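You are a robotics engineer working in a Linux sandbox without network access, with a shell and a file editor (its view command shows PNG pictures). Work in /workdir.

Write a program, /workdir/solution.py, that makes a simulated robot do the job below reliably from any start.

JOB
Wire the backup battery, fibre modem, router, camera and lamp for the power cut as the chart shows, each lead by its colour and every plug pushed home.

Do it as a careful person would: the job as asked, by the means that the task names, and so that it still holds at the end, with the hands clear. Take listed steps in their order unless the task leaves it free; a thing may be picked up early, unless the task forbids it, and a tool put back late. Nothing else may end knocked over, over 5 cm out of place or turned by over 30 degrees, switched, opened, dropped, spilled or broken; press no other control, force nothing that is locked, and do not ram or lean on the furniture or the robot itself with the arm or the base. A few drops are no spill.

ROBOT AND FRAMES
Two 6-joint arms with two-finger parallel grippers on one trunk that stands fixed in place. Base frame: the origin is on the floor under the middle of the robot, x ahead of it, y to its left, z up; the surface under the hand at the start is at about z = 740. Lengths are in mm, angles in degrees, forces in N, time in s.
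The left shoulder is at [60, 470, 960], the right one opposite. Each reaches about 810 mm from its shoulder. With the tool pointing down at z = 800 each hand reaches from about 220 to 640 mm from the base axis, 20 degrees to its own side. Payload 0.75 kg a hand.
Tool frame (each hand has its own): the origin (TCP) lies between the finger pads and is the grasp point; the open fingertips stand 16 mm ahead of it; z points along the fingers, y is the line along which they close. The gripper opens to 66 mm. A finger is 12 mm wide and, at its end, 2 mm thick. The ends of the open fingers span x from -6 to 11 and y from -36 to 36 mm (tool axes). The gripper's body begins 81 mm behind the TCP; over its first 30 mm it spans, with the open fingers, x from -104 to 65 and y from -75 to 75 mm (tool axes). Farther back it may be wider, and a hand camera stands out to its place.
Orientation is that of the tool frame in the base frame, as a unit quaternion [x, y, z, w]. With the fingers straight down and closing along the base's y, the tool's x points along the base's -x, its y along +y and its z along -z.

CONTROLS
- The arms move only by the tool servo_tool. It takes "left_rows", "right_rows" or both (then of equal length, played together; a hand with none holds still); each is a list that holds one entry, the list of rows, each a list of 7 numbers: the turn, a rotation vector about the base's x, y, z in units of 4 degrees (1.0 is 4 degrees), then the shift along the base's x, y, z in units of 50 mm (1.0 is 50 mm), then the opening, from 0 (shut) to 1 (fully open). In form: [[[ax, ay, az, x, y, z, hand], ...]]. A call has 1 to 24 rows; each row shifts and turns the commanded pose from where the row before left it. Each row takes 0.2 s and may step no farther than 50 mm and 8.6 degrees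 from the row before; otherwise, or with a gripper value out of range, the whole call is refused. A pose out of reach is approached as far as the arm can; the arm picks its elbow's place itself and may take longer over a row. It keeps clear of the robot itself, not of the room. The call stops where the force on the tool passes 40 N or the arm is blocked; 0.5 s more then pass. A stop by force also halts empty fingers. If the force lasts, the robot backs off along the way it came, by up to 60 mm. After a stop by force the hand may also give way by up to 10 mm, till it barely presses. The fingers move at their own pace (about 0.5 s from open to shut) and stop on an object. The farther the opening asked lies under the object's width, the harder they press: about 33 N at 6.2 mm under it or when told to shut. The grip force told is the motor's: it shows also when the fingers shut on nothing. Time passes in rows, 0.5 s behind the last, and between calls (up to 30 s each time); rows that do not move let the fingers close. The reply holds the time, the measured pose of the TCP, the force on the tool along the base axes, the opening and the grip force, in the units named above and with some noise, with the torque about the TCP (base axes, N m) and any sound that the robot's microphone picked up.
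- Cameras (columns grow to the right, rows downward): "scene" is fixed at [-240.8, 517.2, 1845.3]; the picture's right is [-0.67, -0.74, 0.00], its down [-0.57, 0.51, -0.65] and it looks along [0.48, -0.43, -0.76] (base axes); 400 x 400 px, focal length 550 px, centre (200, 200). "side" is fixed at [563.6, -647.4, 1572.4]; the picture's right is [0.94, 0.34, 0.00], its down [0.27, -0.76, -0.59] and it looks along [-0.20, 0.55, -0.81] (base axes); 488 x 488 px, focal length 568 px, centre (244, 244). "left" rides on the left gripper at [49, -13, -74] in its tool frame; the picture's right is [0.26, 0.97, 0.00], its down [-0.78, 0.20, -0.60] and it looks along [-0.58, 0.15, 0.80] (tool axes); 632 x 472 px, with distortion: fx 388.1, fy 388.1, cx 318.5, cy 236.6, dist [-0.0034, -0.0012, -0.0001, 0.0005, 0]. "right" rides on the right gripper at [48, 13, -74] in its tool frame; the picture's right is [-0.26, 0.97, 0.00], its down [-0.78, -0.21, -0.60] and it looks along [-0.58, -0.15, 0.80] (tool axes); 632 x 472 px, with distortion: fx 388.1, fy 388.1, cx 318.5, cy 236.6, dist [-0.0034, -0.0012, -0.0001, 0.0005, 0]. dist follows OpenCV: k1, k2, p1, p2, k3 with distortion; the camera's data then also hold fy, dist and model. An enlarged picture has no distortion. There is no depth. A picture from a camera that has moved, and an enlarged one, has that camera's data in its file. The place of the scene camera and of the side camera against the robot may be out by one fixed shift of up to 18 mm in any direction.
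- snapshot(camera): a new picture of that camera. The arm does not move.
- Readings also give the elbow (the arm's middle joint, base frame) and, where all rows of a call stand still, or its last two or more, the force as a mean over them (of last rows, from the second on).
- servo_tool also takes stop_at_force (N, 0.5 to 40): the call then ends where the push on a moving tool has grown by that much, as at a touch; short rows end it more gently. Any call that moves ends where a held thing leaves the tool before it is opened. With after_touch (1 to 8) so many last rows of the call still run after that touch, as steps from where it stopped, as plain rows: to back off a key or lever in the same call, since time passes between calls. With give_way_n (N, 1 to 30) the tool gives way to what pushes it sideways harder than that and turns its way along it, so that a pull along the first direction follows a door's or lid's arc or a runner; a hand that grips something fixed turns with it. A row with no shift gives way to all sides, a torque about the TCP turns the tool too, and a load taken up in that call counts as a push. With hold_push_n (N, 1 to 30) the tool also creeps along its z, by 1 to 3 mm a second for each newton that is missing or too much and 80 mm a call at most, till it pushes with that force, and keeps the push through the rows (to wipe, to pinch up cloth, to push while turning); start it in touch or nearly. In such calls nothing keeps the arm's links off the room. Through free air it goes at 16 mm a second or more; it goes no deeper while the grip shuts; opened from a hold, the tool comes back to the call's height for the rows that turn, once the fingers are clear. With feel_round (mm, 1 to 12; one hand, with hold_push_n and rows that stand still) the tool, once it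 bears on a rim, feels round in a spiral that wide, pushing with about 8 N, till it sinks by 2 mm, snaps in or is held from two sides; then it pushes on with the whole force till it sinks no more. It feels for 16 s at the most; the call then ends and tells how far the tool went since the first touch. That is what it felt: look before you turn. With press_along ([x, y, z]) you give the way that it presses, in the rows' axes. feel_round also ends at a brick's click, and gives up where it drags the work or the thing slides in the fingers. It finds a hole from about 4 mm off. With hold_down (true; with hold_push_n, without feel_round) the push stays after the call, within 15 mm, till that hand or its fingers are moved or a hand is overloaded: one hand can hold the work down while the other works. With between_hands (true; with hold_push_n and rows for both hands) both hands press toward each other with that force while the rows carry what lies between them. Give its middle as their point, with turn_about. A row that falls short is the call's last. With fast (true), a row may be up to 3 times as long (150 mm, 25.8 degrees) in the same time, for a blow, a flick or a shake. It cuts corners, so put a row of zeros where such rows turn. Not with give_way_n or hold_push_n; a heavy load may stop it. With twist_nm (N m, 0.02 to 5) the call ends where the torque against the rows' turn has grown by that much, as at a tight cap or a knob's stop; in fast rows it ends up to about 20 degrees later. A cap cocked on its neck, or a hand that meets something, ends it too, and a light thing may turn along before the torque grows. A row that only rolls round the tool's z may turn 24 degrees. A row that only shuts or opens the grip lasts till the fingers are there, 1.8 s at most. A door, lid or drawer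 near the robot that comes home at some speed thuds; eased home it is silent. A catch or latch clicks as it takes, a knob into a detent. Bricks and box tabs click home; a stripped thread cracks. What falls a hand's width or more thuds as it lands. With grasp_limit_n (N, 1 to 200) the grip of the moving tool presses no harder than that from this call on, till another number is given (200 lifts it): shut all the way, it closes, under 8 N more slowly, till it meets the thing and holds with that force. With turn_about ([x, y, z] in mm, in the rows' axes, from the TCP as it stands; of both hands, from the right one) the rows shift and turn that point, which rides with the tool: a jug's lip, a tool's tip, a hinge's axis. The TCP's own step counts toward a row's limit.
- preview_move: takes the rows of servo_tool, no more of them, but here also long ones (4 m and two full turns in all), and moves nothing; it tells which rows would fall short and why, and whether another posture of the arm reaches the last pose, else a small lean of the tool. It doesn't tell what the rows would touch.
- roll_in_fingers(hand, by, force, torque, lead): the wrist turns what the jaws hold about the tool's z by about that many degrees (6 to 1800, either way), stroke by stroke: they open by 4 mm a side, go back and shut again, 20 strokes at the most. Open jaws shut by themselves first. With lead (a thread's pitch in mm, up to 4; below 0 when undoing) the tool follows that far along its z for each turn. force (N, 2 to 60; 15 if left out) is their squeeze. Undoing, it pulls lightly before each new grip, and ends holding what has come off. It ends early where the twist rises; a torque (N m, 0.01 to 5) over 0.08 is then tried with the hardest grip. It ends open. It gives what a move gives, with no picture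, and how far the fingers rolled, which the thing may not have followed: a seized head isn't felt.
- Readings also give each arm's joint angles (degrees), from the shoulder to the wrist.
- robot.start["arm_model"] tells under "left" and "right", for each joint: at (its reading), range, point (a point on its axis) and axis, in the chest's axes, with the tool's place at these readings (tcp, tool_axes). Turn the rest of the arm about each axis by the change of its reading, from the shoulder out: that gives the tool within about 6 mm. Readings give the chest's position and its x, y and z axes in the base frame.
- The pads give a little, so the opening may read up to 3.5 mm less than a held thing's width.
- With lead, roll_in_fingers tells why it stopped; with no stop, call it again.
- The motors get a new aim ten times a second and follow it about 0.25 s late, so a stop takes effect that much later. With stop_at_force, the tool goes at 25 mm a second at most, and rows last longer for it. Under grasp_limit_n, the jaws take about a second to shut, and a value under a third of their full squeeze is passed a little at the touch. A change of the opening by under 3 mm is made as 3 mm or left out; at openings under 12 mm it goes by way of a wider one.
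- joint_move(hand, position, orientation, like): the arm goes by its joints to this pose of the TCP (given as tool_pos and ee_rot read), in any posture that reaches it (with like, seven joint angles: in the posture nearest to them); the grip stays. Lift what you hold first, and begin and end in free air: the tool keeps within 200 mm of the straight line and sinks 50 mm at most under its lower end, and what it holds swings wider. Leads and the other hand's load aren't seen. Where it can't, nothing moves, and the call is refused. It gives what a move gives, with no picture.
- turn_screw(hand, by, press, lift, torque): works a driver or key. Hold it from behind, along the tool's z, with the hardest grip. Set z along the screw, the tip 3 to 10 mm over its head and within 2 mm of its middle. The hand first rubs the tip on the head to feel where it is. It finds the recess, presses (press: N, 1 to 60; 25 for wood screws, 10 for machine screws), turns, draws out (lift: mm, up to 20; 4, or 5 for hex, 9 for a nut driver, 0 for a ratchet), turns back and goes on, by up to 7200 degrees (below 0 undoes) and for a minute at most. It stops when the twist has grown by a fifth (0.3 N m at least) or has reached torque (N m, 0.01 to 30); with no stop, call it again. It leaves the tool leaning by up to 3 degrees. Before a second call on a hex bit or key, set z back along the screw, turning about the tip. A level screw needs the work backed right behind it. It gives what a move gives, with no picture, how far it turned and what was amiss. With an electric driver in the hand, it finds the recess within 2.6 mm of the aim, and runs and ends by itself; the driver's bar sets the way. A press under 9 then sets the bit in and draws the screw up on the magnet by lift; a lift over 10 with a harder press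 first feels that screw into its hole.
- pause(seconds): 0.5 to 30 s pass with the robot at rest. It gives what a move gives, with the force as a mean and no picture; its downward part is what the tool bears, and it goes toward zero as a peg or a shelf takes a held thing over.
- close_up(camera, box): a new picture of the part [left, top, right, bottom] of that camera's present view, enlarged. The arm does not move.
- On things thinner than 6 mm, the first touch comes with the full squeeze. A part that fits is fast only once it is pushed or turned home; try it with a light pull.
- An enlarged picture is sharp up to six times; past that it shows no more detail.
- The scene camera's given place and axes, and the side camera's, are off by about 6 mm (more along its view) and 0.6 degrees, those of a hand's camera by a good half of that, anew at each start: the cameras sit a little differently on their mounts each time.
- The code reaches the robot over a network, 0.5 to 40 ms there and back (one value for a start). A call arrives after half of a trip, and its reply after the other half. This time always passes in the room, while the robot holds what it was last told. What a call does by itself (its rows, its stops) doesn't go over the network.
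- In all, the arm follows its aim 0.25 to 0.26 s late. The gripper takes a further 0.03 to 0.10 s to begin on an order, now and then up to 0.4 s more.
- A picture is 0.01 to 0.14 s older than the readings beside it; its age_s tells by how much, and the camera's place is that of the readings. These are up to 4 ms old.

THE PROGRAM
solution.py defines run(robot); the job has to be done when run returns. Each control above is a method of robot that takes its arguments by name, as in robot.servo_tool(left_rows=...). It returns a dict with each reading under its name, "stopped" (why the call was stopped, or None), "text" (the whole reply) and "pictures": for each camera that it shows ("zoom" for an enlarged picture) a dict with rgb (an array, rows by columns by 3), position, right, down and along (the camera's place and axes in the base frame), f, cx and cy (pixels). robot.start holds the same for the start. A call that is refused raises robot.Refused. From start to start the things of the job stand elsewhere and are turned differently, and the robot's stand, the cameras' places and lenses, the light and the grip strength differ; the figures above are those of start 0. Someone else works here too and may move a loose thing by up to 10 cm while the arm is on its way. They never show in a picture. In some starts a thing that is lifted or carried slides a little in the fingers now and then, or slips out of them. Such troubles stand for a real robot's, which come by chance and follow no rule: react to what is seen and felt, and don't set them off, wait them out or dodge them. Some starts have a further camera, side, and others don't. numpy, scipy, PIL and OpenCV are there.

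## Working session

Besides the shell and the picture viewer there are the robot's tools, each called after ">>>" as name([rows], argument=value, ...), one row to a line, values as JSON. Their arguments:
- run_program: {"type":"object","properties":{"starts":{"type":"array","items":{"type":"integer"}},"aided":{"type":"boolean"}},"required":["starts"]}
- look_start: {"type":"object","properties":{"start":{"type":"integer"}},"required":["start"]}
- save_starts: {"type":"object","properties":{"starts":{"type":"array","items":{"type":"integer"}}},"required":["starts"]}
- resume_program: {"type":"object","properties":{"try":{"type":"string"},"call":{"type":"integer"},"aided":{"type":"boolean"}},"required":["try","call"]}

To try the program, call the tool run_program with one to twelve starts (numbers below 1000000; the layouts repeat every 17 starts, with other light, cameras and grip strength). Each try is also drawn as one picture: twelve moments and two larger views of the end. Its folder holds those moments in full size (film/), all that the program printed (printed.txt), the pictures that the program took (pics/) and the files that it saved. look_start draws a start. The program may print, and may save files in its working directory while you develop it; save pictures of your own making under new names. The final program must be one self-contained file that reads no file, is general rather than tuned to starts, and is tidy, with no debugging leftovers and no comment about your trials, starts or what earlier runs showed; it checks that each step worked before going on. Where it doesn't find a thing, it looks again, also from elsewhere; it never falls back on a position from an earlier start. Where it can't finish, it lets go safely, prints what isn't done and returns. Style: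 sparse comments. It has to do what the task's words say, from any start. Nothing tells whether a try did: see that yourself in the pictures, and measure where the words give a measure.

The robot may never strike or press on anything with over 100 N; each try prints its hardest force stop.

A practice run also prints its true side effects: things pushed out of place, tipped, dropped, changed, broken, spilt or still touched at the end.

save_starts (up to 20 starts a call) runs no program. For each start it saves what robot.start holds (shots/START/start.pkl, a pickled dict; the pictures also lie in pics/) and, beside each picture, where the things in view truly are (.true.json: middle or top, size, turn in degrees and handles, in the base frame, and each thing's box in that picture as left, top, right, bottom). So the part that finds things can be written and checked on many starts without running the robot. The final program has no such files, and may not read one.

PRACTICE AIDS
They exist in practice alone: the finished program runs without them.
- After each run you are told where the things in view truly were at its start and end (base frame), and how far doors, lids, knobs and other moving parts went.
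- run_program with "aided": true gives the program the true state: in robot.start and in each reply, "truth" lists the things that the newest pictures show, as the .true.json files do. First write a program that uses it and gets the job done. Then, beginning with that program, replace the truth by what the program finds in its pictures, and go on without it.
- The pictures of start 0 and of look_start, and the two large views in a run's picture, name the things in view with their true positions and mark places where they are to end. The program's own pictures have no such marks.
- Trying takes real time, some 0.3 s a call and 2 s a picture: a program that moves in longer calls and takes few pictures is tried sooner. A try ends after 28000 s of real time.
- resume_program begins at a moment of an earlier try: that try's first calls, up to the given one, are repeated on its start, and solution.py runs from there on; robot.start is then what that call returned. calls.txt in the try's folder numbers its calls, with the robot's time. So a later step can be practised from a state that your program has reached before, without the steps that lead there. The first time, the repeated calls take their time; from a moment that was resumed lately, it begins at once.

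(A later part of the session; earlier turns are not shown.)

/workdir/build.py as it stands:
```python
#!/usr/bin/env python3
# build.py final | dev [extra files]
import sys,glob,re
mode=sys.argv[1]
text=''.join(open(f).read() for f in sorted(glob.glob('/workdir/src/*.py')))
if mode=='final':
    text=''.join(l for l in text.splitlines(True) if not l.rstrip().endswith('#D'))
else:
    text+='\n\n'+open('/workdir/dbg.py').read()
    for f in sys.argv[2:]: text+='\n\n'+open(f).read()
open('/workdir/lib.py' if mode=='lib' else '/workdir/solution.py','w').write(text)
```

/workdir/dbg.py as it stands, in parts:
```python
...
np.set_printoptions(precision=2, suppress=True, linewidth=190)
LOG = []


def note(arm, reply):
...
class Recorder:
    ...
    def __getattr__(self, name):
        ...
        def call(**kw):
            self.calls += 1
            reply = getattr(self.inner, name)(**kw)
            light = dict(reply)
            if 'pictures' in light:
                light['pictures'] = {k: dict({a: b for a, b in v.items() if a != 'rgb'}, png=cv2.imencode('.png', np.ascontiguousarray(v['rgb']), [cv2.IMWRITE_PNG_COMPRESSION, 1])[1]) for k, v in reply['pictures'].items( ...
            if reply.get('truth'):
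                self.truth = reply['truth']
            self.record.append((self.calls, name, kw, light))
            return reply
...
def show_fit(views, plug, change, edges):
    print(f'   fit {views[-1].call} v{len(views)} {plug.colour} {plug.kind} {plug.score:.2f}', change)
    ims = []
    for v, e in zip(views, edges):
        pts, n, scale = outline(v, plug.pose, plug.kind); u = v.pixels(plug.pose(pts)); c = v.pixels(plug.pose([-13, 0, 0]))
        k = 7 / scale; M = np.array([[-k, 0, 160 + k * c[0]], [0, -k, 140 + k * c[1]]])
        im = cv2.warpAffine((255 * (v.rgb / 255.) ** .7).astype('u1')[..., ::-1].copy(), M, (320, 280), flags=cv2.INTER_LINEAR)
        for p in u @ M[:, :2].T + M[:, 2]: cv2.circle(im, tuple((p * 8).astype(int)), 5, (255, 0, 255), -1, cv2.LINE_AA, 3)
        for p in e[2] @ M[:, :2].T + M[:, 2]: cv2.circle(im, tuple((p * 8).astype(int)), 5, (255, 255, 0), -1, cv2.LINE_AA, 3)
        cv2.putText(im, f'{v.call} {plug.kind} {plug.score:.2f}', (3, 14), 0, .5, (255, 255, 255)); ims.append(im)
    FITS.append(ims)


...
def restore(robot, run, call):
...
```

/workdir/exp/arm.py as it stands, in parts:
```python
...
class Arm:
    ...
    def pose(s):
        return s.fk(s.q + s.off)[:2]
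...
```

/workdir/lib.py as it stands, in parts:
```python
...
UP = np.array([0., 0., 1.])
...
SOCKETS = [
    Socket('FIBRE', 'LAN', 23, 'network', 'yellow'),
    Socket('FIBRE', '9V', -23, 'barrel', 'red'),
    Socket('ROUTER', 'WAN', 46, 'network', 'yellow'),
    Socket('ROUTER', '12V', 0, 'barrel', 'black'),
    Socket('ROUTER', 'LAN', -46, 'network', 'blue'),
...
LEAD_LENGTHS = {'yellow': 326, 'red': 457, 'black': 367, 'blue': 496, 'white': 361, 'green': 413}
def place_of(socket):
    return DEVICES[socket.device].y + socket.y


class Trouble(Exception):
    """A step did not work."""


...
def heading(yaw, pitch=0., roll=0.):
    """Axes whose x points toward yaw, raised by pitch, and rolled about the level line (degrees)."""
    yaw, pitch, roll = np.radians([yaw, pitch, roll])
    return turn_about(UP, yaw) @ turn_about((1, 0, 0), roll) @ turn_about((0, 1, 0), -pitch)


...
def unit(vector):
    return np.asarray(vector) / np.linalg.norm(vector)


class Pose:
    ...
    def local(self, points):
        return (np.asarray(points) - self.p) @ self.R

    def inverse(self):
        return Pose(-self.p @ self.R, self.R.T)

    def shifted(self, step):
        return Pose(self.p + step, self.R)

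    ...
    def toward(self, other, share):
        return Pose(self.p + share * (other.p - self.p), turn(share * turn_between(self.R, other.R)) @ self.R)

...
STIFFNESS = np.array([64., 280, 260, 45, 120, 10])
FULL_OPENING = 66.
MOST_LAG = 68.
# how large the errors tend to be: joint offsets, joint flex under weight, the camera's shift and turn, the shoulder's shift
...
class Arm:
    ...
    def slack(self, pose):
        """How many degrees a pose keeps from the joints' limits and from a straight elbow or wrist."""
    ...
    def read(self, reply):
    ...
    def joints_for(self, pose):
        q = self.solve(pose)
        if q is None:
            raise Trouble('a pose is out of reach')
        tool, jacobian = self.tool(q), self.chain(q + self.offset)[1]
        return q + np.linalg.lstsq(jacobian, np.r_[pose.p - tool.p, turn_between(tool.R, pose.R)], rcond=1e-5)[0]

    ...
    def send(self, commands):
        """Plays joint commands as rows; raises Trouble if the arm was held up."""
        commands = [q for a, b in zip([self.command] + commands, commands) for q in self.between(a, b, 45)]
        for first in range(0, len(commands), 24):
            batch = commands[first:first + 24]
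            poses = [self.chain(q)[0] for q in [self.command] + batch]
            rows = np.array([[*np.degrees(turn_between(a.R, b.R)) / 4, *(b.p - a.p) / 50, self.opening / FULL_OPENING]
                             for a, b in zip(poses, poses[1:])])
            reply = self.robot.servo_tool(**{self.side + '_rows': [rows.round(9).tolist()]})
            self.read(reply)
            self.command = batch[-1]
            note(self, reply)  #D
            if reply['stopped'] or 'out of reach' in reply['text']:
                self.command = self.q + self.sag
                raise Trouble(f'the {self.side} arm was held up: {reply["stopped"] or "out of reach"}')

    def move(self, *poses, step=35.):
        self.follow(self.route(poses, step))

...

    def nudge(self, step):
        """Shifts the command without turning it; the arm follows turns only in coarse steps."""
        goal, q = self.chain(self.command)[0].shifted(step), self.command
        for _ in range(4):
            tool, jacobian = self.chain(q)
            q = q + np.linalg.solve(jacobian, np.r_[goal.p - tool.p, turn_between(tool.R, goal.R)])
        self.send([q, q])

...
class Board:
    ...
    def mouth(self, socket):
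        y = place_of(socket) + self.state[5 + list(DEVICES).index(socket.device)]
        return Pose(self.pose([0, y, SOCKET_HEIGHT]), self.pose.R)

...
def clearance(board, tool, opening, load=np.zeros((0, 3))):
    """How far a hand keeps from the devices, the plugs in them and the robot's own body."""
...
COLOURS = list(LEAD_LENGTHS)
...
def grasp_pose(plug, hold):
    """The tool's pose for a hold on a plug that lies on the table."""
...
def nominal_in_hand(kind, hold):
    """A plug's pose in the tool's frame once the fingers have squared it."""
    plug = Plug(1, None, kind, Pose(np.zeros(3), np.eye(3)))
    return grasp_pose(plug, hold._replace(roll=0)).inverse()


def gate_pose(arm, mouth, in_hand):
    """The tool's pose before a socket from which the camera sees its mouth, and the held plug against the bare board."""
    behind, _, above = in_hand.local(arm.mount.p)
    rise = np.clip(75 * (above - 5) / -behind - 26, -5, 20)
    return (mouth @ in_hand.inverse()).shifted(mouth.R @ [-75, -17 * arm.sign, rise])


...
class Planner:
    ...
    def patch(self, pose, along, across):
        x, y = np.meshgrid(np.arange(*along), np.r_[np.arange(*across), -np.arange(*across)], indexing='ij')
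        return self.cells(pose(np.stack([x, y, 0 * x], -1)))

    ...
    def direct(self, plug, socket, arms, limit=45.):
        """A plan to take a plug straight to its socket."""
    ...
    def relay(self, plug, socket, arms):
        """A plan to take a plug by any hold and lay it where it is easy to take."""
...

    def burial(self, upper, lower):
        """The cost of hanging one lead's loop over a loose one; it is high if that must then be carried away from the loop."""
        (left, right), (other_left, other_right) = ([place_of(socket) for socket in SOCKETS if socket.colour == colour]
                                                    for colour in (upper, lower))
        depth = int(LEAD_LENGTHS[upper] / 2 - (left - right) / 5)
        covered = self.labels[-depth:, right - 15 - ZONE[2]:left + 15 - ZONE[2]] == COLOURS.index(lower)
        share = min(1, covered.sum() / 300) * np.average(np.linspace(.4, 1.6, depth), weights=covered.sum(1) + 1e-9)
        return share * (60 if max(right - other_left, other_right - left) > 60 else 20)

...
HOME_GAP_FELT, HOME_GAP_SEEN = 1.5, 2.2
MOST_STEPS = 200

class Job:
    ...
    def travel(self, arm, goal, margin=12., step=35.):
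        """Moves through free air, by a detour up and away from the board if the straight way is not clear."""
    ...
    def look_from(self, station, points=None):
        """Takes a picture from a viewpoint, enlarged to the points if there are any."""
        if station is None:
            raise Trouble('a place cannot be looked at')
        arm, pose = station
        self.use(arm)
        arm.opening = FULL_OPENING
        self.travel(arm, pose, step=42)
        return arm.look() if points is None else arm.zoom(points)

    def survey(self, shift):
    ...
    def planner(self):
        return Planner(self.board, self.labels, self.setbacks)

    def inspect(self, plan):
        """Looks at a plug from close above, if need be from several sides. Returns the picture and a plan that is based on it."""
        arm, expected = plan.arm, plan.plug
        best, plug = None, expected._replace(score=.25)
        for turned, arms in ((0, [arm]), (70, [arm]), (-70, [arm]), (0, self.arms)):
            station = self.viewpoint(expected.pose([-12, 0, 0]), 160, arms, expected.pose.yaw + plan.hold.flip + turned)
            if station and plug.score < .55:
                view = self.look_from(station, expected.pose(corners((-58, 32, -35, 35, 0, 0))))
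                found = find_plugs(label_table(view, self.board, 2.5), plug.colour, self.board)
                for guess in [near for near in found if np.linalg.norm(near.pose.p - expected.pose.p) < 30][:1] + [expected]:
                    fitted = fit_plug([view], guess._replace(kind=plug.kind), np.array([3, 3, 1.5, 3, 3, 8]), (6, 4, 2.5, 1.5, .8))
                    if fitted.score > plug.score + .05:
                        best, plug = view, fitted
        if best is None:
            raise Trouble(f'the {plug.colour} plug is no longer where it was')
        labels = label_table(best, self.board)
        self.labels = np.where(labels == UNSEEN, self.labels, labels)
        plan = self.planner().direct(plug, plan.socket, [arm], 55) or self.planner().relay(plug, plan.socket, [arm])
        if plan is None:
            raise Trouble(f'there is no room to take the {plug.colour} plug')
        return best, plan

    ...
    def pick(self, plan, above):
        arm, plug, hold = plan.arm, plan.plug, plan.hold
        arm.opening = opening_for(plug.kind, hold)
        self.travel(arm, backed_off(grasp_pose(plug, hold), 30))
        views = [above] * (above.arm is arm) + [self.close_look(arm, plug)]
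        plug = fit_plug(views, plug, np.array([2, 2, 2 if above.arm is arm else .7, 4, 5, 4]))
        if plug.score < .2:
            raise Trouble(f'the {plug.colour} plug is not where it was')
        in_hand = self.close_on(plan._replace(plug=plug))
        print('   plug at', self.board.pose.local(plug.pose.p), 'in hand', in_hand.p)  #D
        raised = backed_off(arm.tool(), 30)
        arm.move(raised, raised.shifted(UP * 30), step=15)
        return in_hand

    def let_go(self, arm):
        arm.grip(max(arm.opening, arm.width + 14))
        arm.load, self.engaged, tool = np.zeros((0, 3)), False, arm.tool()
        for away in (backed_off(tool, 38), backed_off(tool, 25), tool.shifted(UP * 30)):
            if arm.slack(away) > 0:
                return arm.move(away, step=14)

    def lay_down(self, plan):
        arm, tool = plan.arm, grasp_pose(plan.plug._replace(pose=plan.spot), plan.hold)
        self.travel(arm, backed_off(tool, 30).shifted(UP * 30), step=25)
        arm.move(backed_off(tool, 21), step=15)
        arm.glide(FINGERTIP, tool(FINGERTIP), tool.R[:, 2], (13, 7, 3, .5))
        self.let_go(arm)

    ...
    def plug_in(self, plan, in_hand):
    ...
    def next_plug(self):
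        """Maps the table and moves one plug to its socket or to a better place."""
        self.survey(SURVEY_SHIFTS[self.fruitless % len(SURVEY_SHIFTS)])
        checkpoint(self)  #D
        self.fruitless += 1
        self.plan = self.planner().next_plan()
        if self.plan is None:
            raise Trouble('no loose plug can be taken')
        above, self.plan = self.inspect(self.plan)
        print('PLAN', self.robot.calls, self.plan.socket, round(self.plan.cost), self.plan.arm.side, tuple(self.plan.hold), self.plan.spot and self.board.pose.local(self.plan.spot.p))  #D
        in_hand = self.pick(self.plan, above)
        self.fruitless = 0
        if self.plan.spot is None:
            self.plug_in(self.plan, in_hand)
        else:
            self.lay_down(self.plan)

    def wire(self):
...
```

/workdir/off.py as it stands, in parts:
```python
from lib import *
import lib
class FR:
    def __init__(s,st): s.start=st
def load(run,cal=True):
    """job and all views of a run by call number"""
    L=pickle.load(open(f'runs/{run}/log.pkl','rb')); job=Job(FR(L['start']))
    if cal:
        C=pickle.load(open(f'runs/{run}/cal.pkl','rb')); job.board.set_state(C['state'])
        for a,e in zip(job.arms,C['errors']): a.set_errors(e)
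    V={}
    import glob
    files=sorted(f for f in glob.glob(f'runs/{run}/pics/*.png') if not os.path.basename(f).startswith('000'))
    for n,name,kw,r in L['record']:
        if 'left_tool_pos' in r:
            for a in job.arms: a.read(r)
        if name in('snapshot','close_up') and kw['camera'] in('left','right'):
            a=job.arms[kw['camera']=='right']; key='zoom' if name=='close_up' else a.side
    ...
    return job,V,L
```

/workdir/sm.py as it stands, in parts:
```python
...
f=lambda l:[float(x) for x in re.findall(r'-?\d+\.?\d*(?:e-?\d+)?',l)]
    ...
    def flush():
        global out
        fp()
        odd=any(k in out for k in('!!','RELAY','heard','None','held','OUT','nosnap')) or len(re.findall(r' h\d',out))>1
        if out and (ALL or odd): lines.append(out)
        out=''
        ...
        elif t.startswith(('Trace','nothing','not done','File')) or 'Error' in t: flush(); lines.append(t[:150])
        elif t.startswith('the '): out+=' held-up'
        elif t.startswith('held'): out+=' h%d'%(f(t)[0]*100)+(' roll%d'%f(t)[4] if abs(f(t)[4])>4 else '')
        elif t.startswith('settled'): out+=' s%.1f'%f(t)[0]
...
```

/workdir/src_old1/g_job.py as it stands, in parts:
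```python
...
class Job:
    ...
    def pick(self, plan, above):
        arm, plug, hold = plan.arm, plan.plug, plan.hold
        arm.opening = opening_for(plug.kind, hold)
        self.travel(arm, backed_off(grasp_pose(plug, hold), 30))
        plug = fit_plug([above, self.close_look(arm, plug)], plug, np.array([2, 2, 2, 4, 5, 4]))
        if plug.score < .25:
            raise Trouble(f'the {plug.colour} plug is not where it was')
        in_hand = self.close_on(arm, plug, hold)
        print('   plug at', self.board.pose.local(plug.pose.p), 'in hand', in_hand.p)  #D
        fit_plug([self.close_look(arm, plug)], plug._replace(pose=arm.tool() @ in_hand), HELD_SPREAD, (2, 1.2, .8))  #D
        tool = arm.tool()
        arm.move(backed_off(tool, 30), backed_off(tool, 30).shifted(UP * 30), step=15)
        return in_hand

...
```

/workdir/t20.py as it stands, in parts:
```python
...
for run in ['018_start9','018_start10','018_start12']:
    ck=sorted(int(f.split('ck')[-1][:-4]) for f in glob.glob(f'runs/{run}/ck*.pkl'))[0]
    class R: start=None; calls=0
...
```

```bash
cd /workdir && cat > ed.py <<'EOF'
def sub(f,a,b):
    t=open(f).read(); assert t.count(a)==1,(f,a,t.count(a)); open(f,'w').write(t.replace(a,b))
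def cut(f,a,b,new):
    t=open(f).read(); i=t.index(a); j=t.index(b,i) if b else len(t); open(f,'w').write(t[:i]+new+t[j:])
A,B,C,D,E,F,G=[f'/workdir/src/{n}.py' for n in 'a_base b_arm c_board d_space e_table f_plan g_job'.split()]
EOF
python3 - <<'EOF'
from ed import *
sub(A,'''

class Trouble''','''

def mate_of(socket):
    return next(other for other in SOCKETS if other.colour == socket.colour and other != socket)


class Trouble''')
sub(B,"FULL_OPENING = 66.\n","USUAL_SAG, SAG_SPREAD = np.radians([[0, .6, -.9, 0, 0, 0], [1, 1.8, 3.5, 2.7, 2.5, 3.3]])\nFULL_OPENING = 66.\n")
sub(B,"                self.command = self.q + self.sag\n","                self.sag = USUAL_SAG + np.clip(self.sag - USUAL_SAG, -SAG_SPREAD / 3, SAG_SPREAD / 3)\n                self.command = self.q + self.sag\n")
sub(B,'''    def nudge(self, step):''','''    def resync(self):
        """In free air with an empty hand, a lag that no sag explains is an error in the record of the command."""
        excess = self.sag - USUAL_SAG
        if (abs(excess) > 1.3 * SAG_SPREAD).any():
            print('   resync', np.degrees(excess))  #D
            self.command, self.sag = self.command - excess, USUAL_SAG.copy()

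    def nudge(self, step):''')
sub(G,"        self.travel(arm, pose, step=42)\n","        self.travel(arm, pose, step=42)\n        arm.resync()\n")
cut(F,"    def burial(self",None,'''    def landing(self, plan):
        """A free place, in the board frame, for the far plug of a lead that hangs from the hand, and its cost."""
        mate, own = mate_of(plan.socket), COLOURS.index(plan.plug.colour)
        way, places = np.sign(place_of(mate) - place_of(plan.socket)), []
        for x, beyond in itertools.product(range(-220, -79, 10), range(-200, 141, 20)):
            spot = Pose([x, place_of(mate) + way * beyond, 5], heading(90 * way))
            laid = self.board.pose @ spot
            if laid.p[1] * plan.arm.sign > -70 and laid.p[0] > 265 and -420 < spot.p[1] < 350:
                near, wide = self.patch(laid, (-24, 25, 2), (1, 18, 2)), self.patch(laid, (-48, 49, 2), (1, 34, 2))
                crowding = sum(((cells >= 0) & (cells != own)).mean() for cells in (near, wide))
                places.append((100 * crowding + abs(x + 160) / 25 + abs(beyond - 50) / 12, spot))
        return min(places, key=lambda place: place[0], default=(50, Pose([-150, place_of(mate), 5], heading(90 * way))))

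    def next_plan(self):
        """Finishes a lead before the next, and takes those near the board before loops hang over them."""
        pairs, options = self.pairs(), []
        for plug, socket in pairs:
            plan = self.direct(plug, socket, self.board.arms)
            depth = np.mean([self.board.pose.local(other.pose.p)[0] for other, _ in pairs if other.colour == plug.colour])
            rank = 3 * sum(failed.socket == socket for failed in self.setbacks) ** 2 + 100 * max(0, .6 - plug.score)
            if mate_of(socket) not in self.board.filled:
                rank += 50 - depth / 2 + (plan.cost + self.landing(plan)[0] if plan else 80) / 2
            options.append((rank, plug, socket, plan))
            print(f'   option {socket.device} {socket.label} {plug.colour} {plug.score:.2f}', self.board.pose.local(plug.pose.p)[:2], round(plug.pose.yaw), round(rank), plan and (round(plan.cost), plan.arm.side, tuple(plan.hold)))  #D
        for _, plug, socket, plan in sorted(options, key=lambda option: option[0]):
            plan = plan or self.relay(plug, socket, self.board.arms)
            if plan:
                return plan
        return None
''')
sub(G,"    def let_go(self, arm):",'''    def dangle(self, arm, in_hand, point, yaw, pitch):
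        """The tool's pose nearest to a wish for where a held plug's cable starts to hang and how the plug points."""
        changes = itertools.product((0, 30, -30), range(0, 330, 30), (0, -15, 15, -30, 30, -45, 45, -70, 70, -100, 100), (0, -20, 20, -40, 40))
        for dx, dy, turned, raised in sorted(changes, key=lambda change: np.abs(change) @ (1 / np.array([12, 12, 5, 10]))):
            cable = self.board.pose @ Pose(np.add(point, [dx, dy * arm.sign, 0]), heading(yaw + turned, pitch + raised))
            tool = cable @ Pose([50, 0, 0], np.eye(3)) @ in_hand.inverse()
            if arm.slack(tool) > 8 and clearance(self.board, tool, arm.width) > 20:
                print('   dangle', np.round(point), round(yaw), pitch, (dx, dy, turned, raised))  #D
                return tool
        raise Trouble(f'the {arm.side} arm cannot lift the lead clear')

    def draw_out(self, plan, in_hand):
        """Lifts a lead by its held plug out from under all others, and lays it back on top, on the way to the socket."""
        arm, length = plan.arm, LEAD_LENGTHS[plan.plug.colour] + 20
        start, spot = self.board.pose.inverse() @ plan.plug.pose, self.planner().landing(plan)[1]
        foot, yaw = np.array([min(start.p[0] - 30, -140), start.p[1], 0]), np.clip(start.yaw, -90, 90)
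        for height, share, pitch in ((170, .8, 20), (length - 90, .6, 45), (length + 45, .6, 60)):
            arm.move(self.dangle(arm, in_hand, foot + UP * height, yaw * share, pitch), step=20)
        foot, yaw = spot.p * [1, 1, 0], -spot.yaw * 2 / 3
        above = self.dangle(arm, in_hand, foot + UP * (length + 45), yaw, 60)
        arm.move(above, step=15)
        self.robot.pause(seconds=4)
        foot = self.board.pose.local((above @ in_hand)([-50, 0, 0])) * [1, 1, 0]
        way = np.array([-150, place_of(plan.socket) + 60 * np.sign(yaw), 0]) - foot
        for ahead, height, pitch in ((.05, .98, 60), (.43, .76, 35), (.65, .44, 15)):
            point = foot + unit(way) * min(ahead * length, np.linalg.norm(way) + 40) + UP * height * length
            arm.move(self.dangle(arm, in_hand, point, yaw, pitch), step=14)

    def swing_over(self, plan, in_hand):
        """Carries a lead's second plug toward its socket, as high over the other leads as the cable allows."""
        arm, anchor = plan.arm, self.board.mouth(mate_of(plan.socket))([-35, 0, 0])
        start, gate = arm.tool(), gate_pose(arm, self.board.mouth(plan.socket), in_hand)
        for share in (.1, .5, .9):
            tool = start.toward(gate, share)
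            tail = tool(in_hand([-35, 0, 0])) - anchor
            room = np.sqrt(max((LEAD_LENGTHS[plan.plug.colour] - 40) ** 2 - tail[:2] @ tail[:2], 0))
            tool = tool.shifted(UP * max(min(room, 130) - tail[2], 0))
            if arm.slack(tool) > 3 and clearance(self.board, tool, arm.width, arm.load) > 15:
                self.travel(arm, tool, step=25)

    def let_go(self, arm):''')
sub(G,'''        if self.plan.spot is None:
            self.plug_in(self.plan, in_hand)
        else:
            self.lay_down(self.plan)
''','''        if self.plan.spot is not None:
            return self.lay_down(self.plan)
        (self.swing_over if mate_of(self.plan.socket) in self.board.filled else self.draw_out)(self.plan, in_hand)
        self.plug_in(self.plan, in_hand)
''')
sub(G,"expected._replace(score=.25)","expected._replace(score=.33)")
sub(G,"        if plug.score < .2:\n            raise Trouble(f'the {plug.colour} plug is not where","        if plug.score < .25:\n            raise Trouble(f'the {plug.colour} plug is not where")
sub(G,"MOST_STEPS = 200","MOST_STEPS = 150")
sub('dbg.py',"            self.calls += 1\n","            self.calls += 1\n            if self.calls > CALL_CAP: raise RuntimeError('call cap')\n")
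sub('dbg.py',"LOG = []\n","LOG = []\nCALL_CAP = 1900\n")
sub('dbg.py',"    ims = []\n    for v, e in zip","    ims = []\n    for v, e in zip")
sub('sm.py',"        elif t.startswith('the '): out+=' held-up'","        elif t.startswith('the '): out+=' held-up'\n        elif t.startswith('resync'): out+=' RESYNC'")
sub('sm.py',"'nosnap'","'RESYNC'")
EOF
./build.py lib && cat > t24.py <<'EOF'
from off import *
import glob,io,contextlib
for run in sorted(glob.glob('runs/019_start*')):
    run=run[5:]
    ck=sorted(int(f.split('ck')[-1][:-4]) for f in glob.glob(f'runs/{run}/ck*.pkl'))[0]
    class R:
        start=None; calls=0
        def pause(s,**k): pass
    job,_=restore(R(),run,ck); pl=job.planner(); out=[]
    for plug,socket in pl.pairs():
        plan=pl.direct(plug,socket,job.arms)
        if not plan: continue
        arm=plan.arm; ih=nominal_in_hand(plug.kind,plan.hold); arm.width=12; worst=[0]
        arm.q=arm.joints_for(grasp_pose(plug,plan.hold).shifted(UP*60))
        def follow(path,arm=arm):
            T=[arm.tool(q) for q in path]; a,b=T[0].p,T[-1].p; d=unit(b-a)
            worst[0]=max(worst[0],max(np.linalg.norm(np.cross(t.p-a,d)) for t in T)); arm.q=path[-1]
        arm.follow=follow; buf=io.StringIO()
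        try:
            with contextlib.redirect_stdout(buf): job.draw_out(plan,ih)
            ch=np.abs([eval(l[l.index('('):]) for l in buf.getvalue().splitlines()]).max(0)
            if ch[1]>60 or ch[2]>45 or worst[0]>40: out.append(f'{plug.colour[:3]}{socket.device[:3]}{arm.side[0]} dy{ch[1]} t{ch[2]} off{worst[0]:.0f}')
        except Trouble as t: out.append(f'{plug.colour[:3]}{socket.device[:3]} FAIL')
    print(run[9:],'; '.join(out))
EOF
time python3 t24.py
```

```text
11 bluROUl dy180 t100 off0
13 redFIBl dy0 t70 off0; blaROUr dy0 t0 off134
14 yelROUl dy0 t0 off122; bluCAMr dy0 t70 off0
15 yelROUl dy30 t0 off108; redFIBl dy0 t70 off0; bluROUl dy150 t100 off1; greBACr dy0 t0 off76
16 redFIBl dy0 t70 off0; redBACr dy0 t70 off0; blaBACr dy0 t70 off0; bluROUl dy150 t100 off0; bluCAMr dy0 t70 off0
17 bluROUl dy0 t70 off0; bluCAMr dy0 t70 off0
18 redBACr dy0 t70 off0; bluROUl dy0 t70 off0; bluCAMr dy0 t70 off0
19 yelROUl dy0 t0 off77; bluROUl dy30 t70 off0; bluCAMr dy0 t70 off7; greBACr dy0 t0 off78
20 redFIBl dy0 t70 off0; redBACr dy30 t70 off0; blaROUl dy30 t70 off0; bluROUl dy150 t100 off0; bluCAMr dy0 t70 off0
21 yelROUl dy0 t0 off83; bluROUl dy0 t70 off0; bluCAMr dy30 t70 off0; whiBACr dy0 t0 off40
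22 blaROUl dy0 t70 off0; bluROUl dy0 t70 off0; bluCAMr dy0 t70 off0; whiCAMr dy0 t70 off4; greBACr dy0 t0 off119
23 redFIBl dy0 t70 off0; blaBACr dy0 t70 off0; bluROUl dy120 t100 off0; bluCAMr dy0 t70 off0
real	1m18.918s
user	1m16.140s
sys	0m2.235s
```

```bash
cd /workdir && wc -l src/*.py && cat src/a_base.py src/b_arm.py
```

```text
  126 src/a_base.py
  268 src/b_arm.py
  146 src/c_board.py
   57 src/d_space.py
  197 src/e_table.py
  224 src/f_plan.py
  423 src/g_job.py
 1441 total
"""Wires the backup battery, fibre modem, router, camera and lamp as the chart shows.

Lengths are in mm. Board frame: the origin is on the table under the middle of the
devices' front faces, x leads into the sockets, y runs left along the board, z is up.
"""
import itertools
from collections import namedtuple

import cv2
import numpy as np
from scipy.optimize import least_squares, minimize
from scipy.spatial.transform import Rotation

UP = np.array([0., 0., 1.])
NOMINAL_TABLE = 740.
SOCKET_HEIGHT = 40.

# y of the middle, width, depth, height, and the grey of the case and of its lettering
Device = namedtuple('Device', 'y width depth height shade ink')
DEVICES = {
    'FIBRE': Device(318, 100, 80, 68, .95, 0),
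    'ROUTER': Device(158, 155, 100, 68, .12, 1),
    'BACKUP': Device(-42, 195, 105, 91, .55, 1),
    'CAMERA': Device(-217, 94, 75, 68, .95, 0),
    'LAMP': Device(-335, 70, 70, 68, .75, 0),
}
Socket = namedtuple('Socket', 'device label y kind colour')
SOCKETS = [
    Socket('FIBRE', 'LAN', 23, 'network', 'yellow'),
    Socket('FIBRE', '9V', -23, 'barrel', 'red'),
    Socket('ROUTER', 'WAN', 46, 'network', 'yellow'),
    Socket('ROUTER', '12V', 0, 'barrel', 'black'),
    Socket('ROUTER', 'LAN', -46, 'network', 'blue'),
    Socket('BACKUP', '9V', 69, 'barrel', 'red'),
    Socket('BACKUP', '12V', 23, 'barrel', 'black'),
    Socket('BACKUP', 'USB A', -23, 'usb-a', 'white'),
    Socket('BACKUP', 'USB B', -69, 'usb-a', 'green'),
    Socket('CAMERA', 'LAN', 23, 'network', 'blue'),
    Socket('CAMERA', '5V', -23, 'usb-c', 'white'),
    Socket('LAMP', '5V', 0, 'usb-c', 'green'),
]
# body and metal tip as length, width, height; the socket's mouth as width, height
Kind = namedtuple('Kind', 'body tip mouth round')
KINDS = {
    'network': Kind((23, 14, 12), (14, 11.7, 8), (12.7, 9), False),
    'barrel': Kind((24, 12, 12), (10, 5.5, 5.5), (6.5, 6.5), True),
    'usb-a': Kind((23, 17, 10), (10, 12, 4.5), (13, 5.5), False),
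    'usb-c': Kind((21, 13, 9), (7, 8.3, 2.6), (9.3, 3.6), False),
}
LEAD_LENGTHS = {'yellow': 326, 'red': 457, 'black': 367, 'blue': 496, 'white': 361, 'green': 413}


def place_of(socket):
    return DEVICES[socket.device].y + socket.y


def mate_of(socket):
    return next(other for other in SOCKETS if other.colour == socket.colour and other != socket)


class Trouble(Exception):
    """A step did not work."""


def turn(vector):
    return Rotation.from_rotvec(vector).as_matrix()


def turn_between(start, end):
    return Rotation.from_matrix(end @ start.T).as_rotvec()


def turn_about(axis, angle):
    x, y, z = axis
    cross = np.array([[0, -z, y], [z, 0, -x], [-y, x, 0]])
    return np.eye(3) + np.sin(angle) * cross + (1 - np.cos(angle)) * cross @ cross


def angle_about(axis, a, b):
    return np.arctan2(np.linalg.det([axis, a, b]), a @ b - (axis @ a) * (axis @ b))


def heading(yaw, pitch=0., roll=0.):
    """Axes whose x points toward yaw, raised by pitch, and rolled about the level line (degrees)."""
    yaw, pitch, roll = np.radians([yaw, pitch, roll])
    return turn_about(UP, yaw) @ turn_about((1, 0, 0), roll) @ turn_about((0, 1, 0), -pitch)


def hand_axes(yaw, pitch, roll=0.):
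    """Fingers down, then raised toward yaw by pitch; the camera looks toward yaw."""
    return heading(yaw, pitch, roll) * [-1, 1, -1]


def unit(vector):
    return np.asarray(vector) / np.linalg.norm(vector)


class Pose:
    def __init__(self, p, R):
        self.p, self.R = np.asarray(p, float), R

    def __matmul__(self, other):
        return Pose(self(other.p), self.R @ other.R)

    def __call__(self, points):
        return np.asarray(points) @ self.R.T + self.p

    def local(self, points):
        return (np.asarray(points) - self.p) @ self.R

    def inverse(self):
        return Pose(-self.p @ self.R, self.R.T)

    def shifted(self, step):
        return Pose(self.p + step, self.R)

    def varied(self, change):
        """Shifted along and turned about its own axes (mm, degrees)."""
        return self @ Pose(change[:3], turn(np.radians(change[3:])))

    def toward(self, other, share):
        return Pose(self.p + share * (other.p - self.p), turn(share * turn_between(self.R, other.R)) @ self.R)

    @property
    def yaw(self):
        return np.degrees(np.arctan2(self.R[1, 0], self.R[0, 0]))


JOINTS = [0, 1, 3, 4, 5, 6]
FRICTION = np.radians([.25, .55, .4, .15, .08, .3])
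STIFFNESS = np.array([64., 280, 260, 45, 120, 10])
USUAL_SAG, SAG_SPREAD = np.radians([[0, .6, -.9, 0, 0, 0], [1, 1.8, 3.5, 2.7, 2.5, 3.3]])
FULL_OPENING = 66.
MOST_LAG = 68.
# how large the errors tend to be: joint offsets, joint flex under weight, the camera's shift and turn, the shoulder's shift
ARM_ERRORS = np.r_[[3.] * 6, [.001, .3, .3, .5, .5, .001], [6.] * 3, [.4] * 3, [1.5] * 3]


class Arm:
    """One arm, commanded in joint space so that offsets, sag and friction can be made up for."""

    def __init__(self, robot, side):
        self.robot, self.side = robot, side
        self.sign = 1 if side == 'left' else -1
        start = robot.start
        model, chest = start['arm_model'][side], np.array(start['chest position'])
        self.zero = np.radians(model['at'])[JOINTS]
        self.limits = np.radians(model['range'])[JOINTS]
        self.points = np.array(model['point'])[JOINTS] + chest
        self.axes = np.array([unit(model['axis'][j]) for j in JOINTS])
        self.tool_zero = Pose(model['tcp'] + chest, Rotation.from_matrix(np.array(model['tool_axes']).T).as_matrix())
        self.heard_pop = False
        self.read(start)
        picture = start['pictures'][side]
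        axes = Rotation.from_matrix(np.transpose([picture[name] for name in ('right', 'down', 'along')])).as_matrix()
        self.rated_mount = self.chain(self.q)[0].inverse() @ Pose(picture['position'], axes)
        self.lens, self.picture_size = lens_of(picture), np.array(picture['rgb'].shape[1::-1])
        self.set_errors(np.zeros(len(ARM_ERRORS)))
        self.command, self.sag, self.opening = self.q.copy(), np.zeros(6), min(self.width, FULL_OPENING)
        self.load = np.zeros((0, 3))

    def set_errors(self, errors):
        self.errors, self.offset, self.flex = errors, np.radians(errors[:6]), np.radians(errors[6:12]) / 300
        self.mount, self.shoulder_shift = self.rated_mount.varied(errors[12:18]), errors[18:]

    def chain(self, q):
        """The tool's pose and Jacobian."""
        R, t, axes, points = np.eye(3), np.zeros(3), [], []
        for axis, point, angle in zip(self.axes, self.points, q - self.zero):
            axes.append(R @ axis)
            points.append(R @ point + t)
            R = R @ turn_about(axis, angle)
            t = points[-1] - R @ point
        tool = Pose(t, R) @ self.tool_zero
        return tool, np.vstack([np.cross(axes, tool.p - points).T, np.transpose(axes)])

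    def solve(self, pose):
        """Joint readings that put the tool at a pose, with the wrist bent the usual way; None if out of reach."""
        a, (shoulder, elbow, wrist) = self.axes, self.points[[1, 2, 4]]
        reach = pose(self.tool_zero.local(wrist)) - shoulder - self.shoulder_shift
        upper, fore, fingers = shoulder - elbow, wrist - elbow, self.tool_zero.R[:, 2]
        cosine = (upper @ upper + fore @ fore - reach @ reach) / (2 * np.linalg.norm(upper) * np.linalg.norm(fore))
        if abs(cosine) > .995:
            return None
        bend, along = angle_about(a[2], upper, fore), a[3] * np.sign(a[3] @ fore)
        t0 = angle_about(a[0], wrist - shoulder, reach)
        t2 = np.sign(bend) * np.arccos(cosine) - bend
        t1 = angle_about(a[1], turn_about(a[2], t2) @ fore - upper, turn_about(a[0], -t0) @ reach)
        rest = (turn_about(a[0], t0) @ turn_about(a[1], t1) @ turn_about(a[2], t2)).T @ pose.R @ self.tool_zero.R.T
        tilt = angle_about(a[4], along, fingers)
        t4 = np.sign(tilt) * np.arccos(np.clip(along @ rest @ fingers, -1, 1)) - tilt
        t3 = angle_about(a[3], turn_about(a[4], t4) @ fingers, rest @ fingers)
        t5 = angle_about(a[5], a[4], (turn_about(a[3], t3) @ turn_about(a[4], t4)).T @ rest @ a[4])
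        return (self.zero + [t0, t1, t2, t3, t4, t5] - self.offset + np.pi) % (2 * np.pi) - np.pi

    def slack(self, pose):
        """How many degrees a pose keeps from the joints' limits and from a straight elbow or wrist."""
        q = self.solve(pose)
        if q is None:
            return -90.
        room = np.degrees(np.minimum(q - self.limits[:, 0], self.limits[:, 1] - q))
        q = np.degrees(q)
        return min(room.min() - 2, 146 - q[2], q[2] - 20, q[4] - 6, 150 - abs(q[3]))

    def read(self, reply):
        q = np.radians(reply[self.side + '_joint angles'])[JOINTS]
        tool, jacobian = self.chain(q)
        told = Rotation.from_quat(reply[self.side + '_ee_rot']).as_matrix()
        weight = np.repeat([1 / .08, 1 / .0007], 3)
        miss = np.r_[reply[self.side + '_tool_pos'] - tool.p, turn_between(tool.R, told)] * weight
        self.q = q + np.linalg.lstsq(np.vstack([jacobian * weight[:, None], np.eye(6) / .001]), np.r_[miss, np.zeros(6)])[0]
        sounds = reply.get('text', '').partition('heard:')[2]
        self.force = np.array(reply[self.side + '_wrist_force'])
        self.width, self.heard_snap = reply[self.side + '_gripper_width'], 'snap' in sounds
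        self.heard_pop |= 'pop' in sounds

    def tool(self, q=None, levers=None):
        """Where the tool truly is at these joint readings."""
        q = self.q if q is None else q
        levers = self.chain(q)[1][2] if levers is None else levers
        return self.chain(q + self.offset + self.flex * levers)[0].shifted(self.shoulder_shift)

    def joints_for(self, pose):
        q = self.solve(pose)
        if q is None:
            raise Trouble('a pose is out of reach')
        tool, jacobian = self.tool(q), self.chain(q + self.offset)[1]
        return q + np.linalg.lstsq(jacobian, np.r_[pose.p - tool.p, turn_between(tool.R, pose.R)], rcond=1e-5)[0]

    def between(self, start, end, step):
        """Joint angles after start up to end, in steps that fit a row."""
        a, b = self.chain(start)[0], self.chain(end)[0]
        count = int(1 + max(np.linalg.norm(b.p - a.p) / step, np.degrees(np.abs(end - start).sum()) / 16,
                            np.degrees(np.linalg.norm(turn_between(a.R, b.R))) / 6.5))
        return [start + (end - start) * k / count for k in range(1, count + 1)]

    def route(self, poses, step=35., q=None):
        """A joint path along straight lines through the poses; awkward stretches are bridged by the joints."""
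        path = [self.q if q is None else q]
        start = self.tool(path[0])
        for pose in poses:
            count = int(1 + max(np.linalg.norm(pose.p - start.p) / step, np.linalg.norm(turn_between(start.R, pose.R)) / .11))
            on_the_way = [start.toward(pose, k / count) for k in range(1, count)]
            for stop in [stop for stop in on_the_way if self.slack(stop) > 0] + [pose]:
                path += self.between(path[-1], self.joints_for(stop), step * 1.2)
            start = pose
        return path

    def send(self, commands):
        """Plays joint commands as rows; raises Trouble if the arm was held up."""
        commands = [q for a, b in zip([self.command] + commands, commands) for q in self.between(a, b, 45)]
        for first in range(0, len(commands), 24):
            batch = commands[first:first + 24]
            poses = [self.chain(q)[0] for q in [self.command] + batch]
            rows = np.array([[*np.degrees(turn_between(a.R, b.R)) / 4, *(b.p - a.p) / 50, self.opening / FULL_OPENING]
                             for a, b in zip(poses, poses[1:])])
            reply = self.robot.servo_tool(**{self.side + '_rows': [rows.round(9).tolist()]})
            self.read(reply)
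            self.command = batch[-1]
            note(self, reply)  #D
            if reply['stopped'] or 'out of reach' in reply['text']:
                self.sag = USUAL_SAG + np.clip(self.sag - USUAL_SAG, -SAG_SPREAD / 3, SAG_SPREAD / 3)
                self.command = self.q + self.sag
                raise Trouble(f'the {self.side} arm was held up: {reply["stopped"] or "out of reach"}')

    def move(self, *poses, step=35.):
        self.follow(self.route(poses, step))

    def follow(self, path):
        """Leads each joint by its friction the way it turns, and learns how far it sags."""
        lead, commands = self.command - self.q - self.sag, []
        for before, q in zip(path, path[1:]):
            way = np.sign(q - before) * (np.abs(q - before) > FRICTION * .05)
            lead = np.where(way, way * FRICTION, lead)
            commands.append(q + self.sag + lead)
        if len(commands) == 1:
            commands.insert(0, (self.command + commands[0]) / 2)
        self.send(commands + commands[-1:])
        moved = (self.q - path[0]) * np.sign(lead) > np.radians([.05, .05, .05, .15, .15, .2])
        self.sag = np.where(moved | (np.abs(self.q - path[0]) > .02), self.command - self.q - lead, self.sag)

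    def resync(self):
        """In free air with an empty hand, a lag that no sag explains is an error in the record of the command."""
        excess = self.sag - USUAL_SAG
        if (abs(excess) > 1.3 * SAG_SPREAD).any():
            print('   resync', np.degrees(excess))  #D
            self.command, self.sag = self.command - excess, USUAL_SAG.copy()

    def nudge(self, step):
        """Shifts the command without turning it; the arm follows turns only in coarse steps."""
        goal, q = self.chain(self.command)[0].shifted(step), self.command
        for _ in range(4):
            tool, jacobian = self.chain(q)
            q = q + np.linalg.solve(jacobian, np.r_[goal.p - tool.p, turn_between(tool.R, goal.R)])
        self.send([q, q])

    def glide(self, point, target, direction, distances):
        """Steers a point on the tool along a line, stopping at these distances from a target. Returns how far off the line it ends."""
        for distance in distances:
            error = target - self.tool()(point)
            ahead = error @ direction
            self.nudge(direction * np.clip(ahead - distance, .3, 2.2 + .6 * max(distance, 0)) + .7 * (error - ahead * direction))
        return np.linalg.norm(np.cross(target - self.tool()(point), direction))

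    def bend(self, point, direction, force, capped=True):
        """How far to command the joints beyond their place to press along a direction through a point on the tool.
        What the soft first joint cannot give is made up by a slight side load."""
        tool, jacobian = self.chain(self.q + self.offset)
        levers = jacobian[:3].T + np.cross(jacobian[3:].T, tool.R @ point)
        straight, sideways = (levers @ way / 1000 / STIFFNESS for way in (direction * force, np.cross(UP, direction)))
        most = MOST_LAG / max(np.linalg.norm(levers[0]), 610) if capped else np.inf
        return straight - sideways * (straight[0] - np.clip(straight[0], -most, most)) / sideways[0]

    def grip(self, opening):
        self.opening = min(opening, FULL_OPENING)
        self.send([self.command] * 3)

    def look(self):
        return View(self, self.robot.snapshot(camera=self.side)['pictures'][self.side])

    def zoom(self, points):
        """An enlarged picture that holds the points."""
        size = self.picture_size
        pixels = project(self.lens, (self.tool() @ self.mount).local(points))
        share = np.clip((np.ptp(pixels, axis=0) / size).max(), 1 / 6, 1)
        corner = np.clip((pixels.min(0) + pixels.max(0) - share * size) / 2, 0, (1 - share) * size)
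        box = np.r_[corner, corner + share * size].round(1).tolist()
        return View(self, self.robot.close_up(camera=self.side, box=box)['pictures']['zoom'])

    def aim(self, target, distance, axes, row=0.):
        """The tool pose from which the camera sees the target; row is its angle above the picture's middle."""
        ray = self.mount.R @ unit([0, np.tan(np.radians(row)), 1])
        return Pose(target - axes @ (self.mount.p + ray * distance), axes)


FINGER_OUTLINE = np.array([(-1.3, 0, 15.6), (8.4, 0, 15.6), (-1.3, 1.4, 15.6), (8.4, 1.4, 15.6), (-27, 6.5, -58), (-27, 20, -58),
                           (23, 2.5, -58), (23, 34.5, -58), (0, 30, -72)])
Lens = namedtuple('Lens', 'focal centre dist')


def lens_of(picture):
    return Lens(np.array([picture['f'], picture.get('fy', picture['f'])]),
                np.array([picture['cx'], picture['cy']]) - .5, np.array(picture.get('dist', np.zeros(5))))


def project(lens, points):
    k1, k2, p1, p2, k3 = lens.dist
    depth = np.maximum(points[..., 2], 1)
    x, y = points[..., 0] / depth, points[..., 1] / depth
    r2 = np.minimum(x * x + y * y, 3)
    gain = 1 + r2 * (k1 + r2 * (k2 + r2 * k3))
    bent = np.stack([x * gain + 2 * p1 * x * y + p2 * (r2 + 2 * x * x), y * gain + 2 * p2 * x * y + p1 * (r2 + 2 * y * y)], -1)
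    return bent * lens.focal + lens.centre


def like_wood(rgb):
    red, green, blue = np.moveaxis(rgb + 8., -1, 0)
    return (red > 1.3 * green) & (red < 2.3 * green) & (green > 1.25 * blue)


class View:
    """A hand camera's picture with the joint readings that it was taken at."""

    def __init__(self, arm, picture):
        self.arm, self.q, self.rgb = arm, arm.q.copy(), np.ascontiguousarray(picture['rgb'])
        self.lens, self.width, self.levers = lens_of(picture), arm.width, arm.chain(self.q)[1][2]
        self.grey = cv2.cvtColor(self.rgb, cv2.COLOR_RGB2GRAY).astype(np.float32)
        self.wood = np.median(np.r_[self.rgb[like_wood(self.rgb), 0], 80.])
        self.call = getattr(arm.robot, 'calls', 0)  #D
        self.update()

    def update(self):
        self.tool = self.arm.tool(self.q, self.levers)
        self.camera = self.tool @ self.arm.mount

    def pixels(self, points):
        return project(self.lens, self.camera.local(points))

    def sample(self, image, points, outside=0):
        where = self.pixels(points).astype(np.float32)
        return cv2.remap(image, where, None, cv2.INTER_LINEAR, borderValue=outside)

    def scale(self, point, direction):
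        """Pixels per mm along a direction."""
        return np.linalg.norm(self.pixels(point + direction) - self.pixels(point))

    def finger_mask(self, margin, sides=(1, -1)):
        """The pixels that the fingers cover, with a margin in mm; side 1 is the finger next to the camera."""
        mask = np.zeros(self.grey.shape, np.uint8)
        for side in sides:
            finger = (FINGER_OUTLINE[:, None] + corners((-margin, margin) * 3) + [0, self.width / 2, 0]).reshape(-1, 3)
            pixels = project(self.lens._replace(dist=np.zeros(5)), self.arm.mount.local(finger * [1, -side * self.arm.sign, 1]))
            cv2.fillConvexPoly(mask, cv2.convexHull(pixels.round().astype(np.int32)), 1)
        return mask
```

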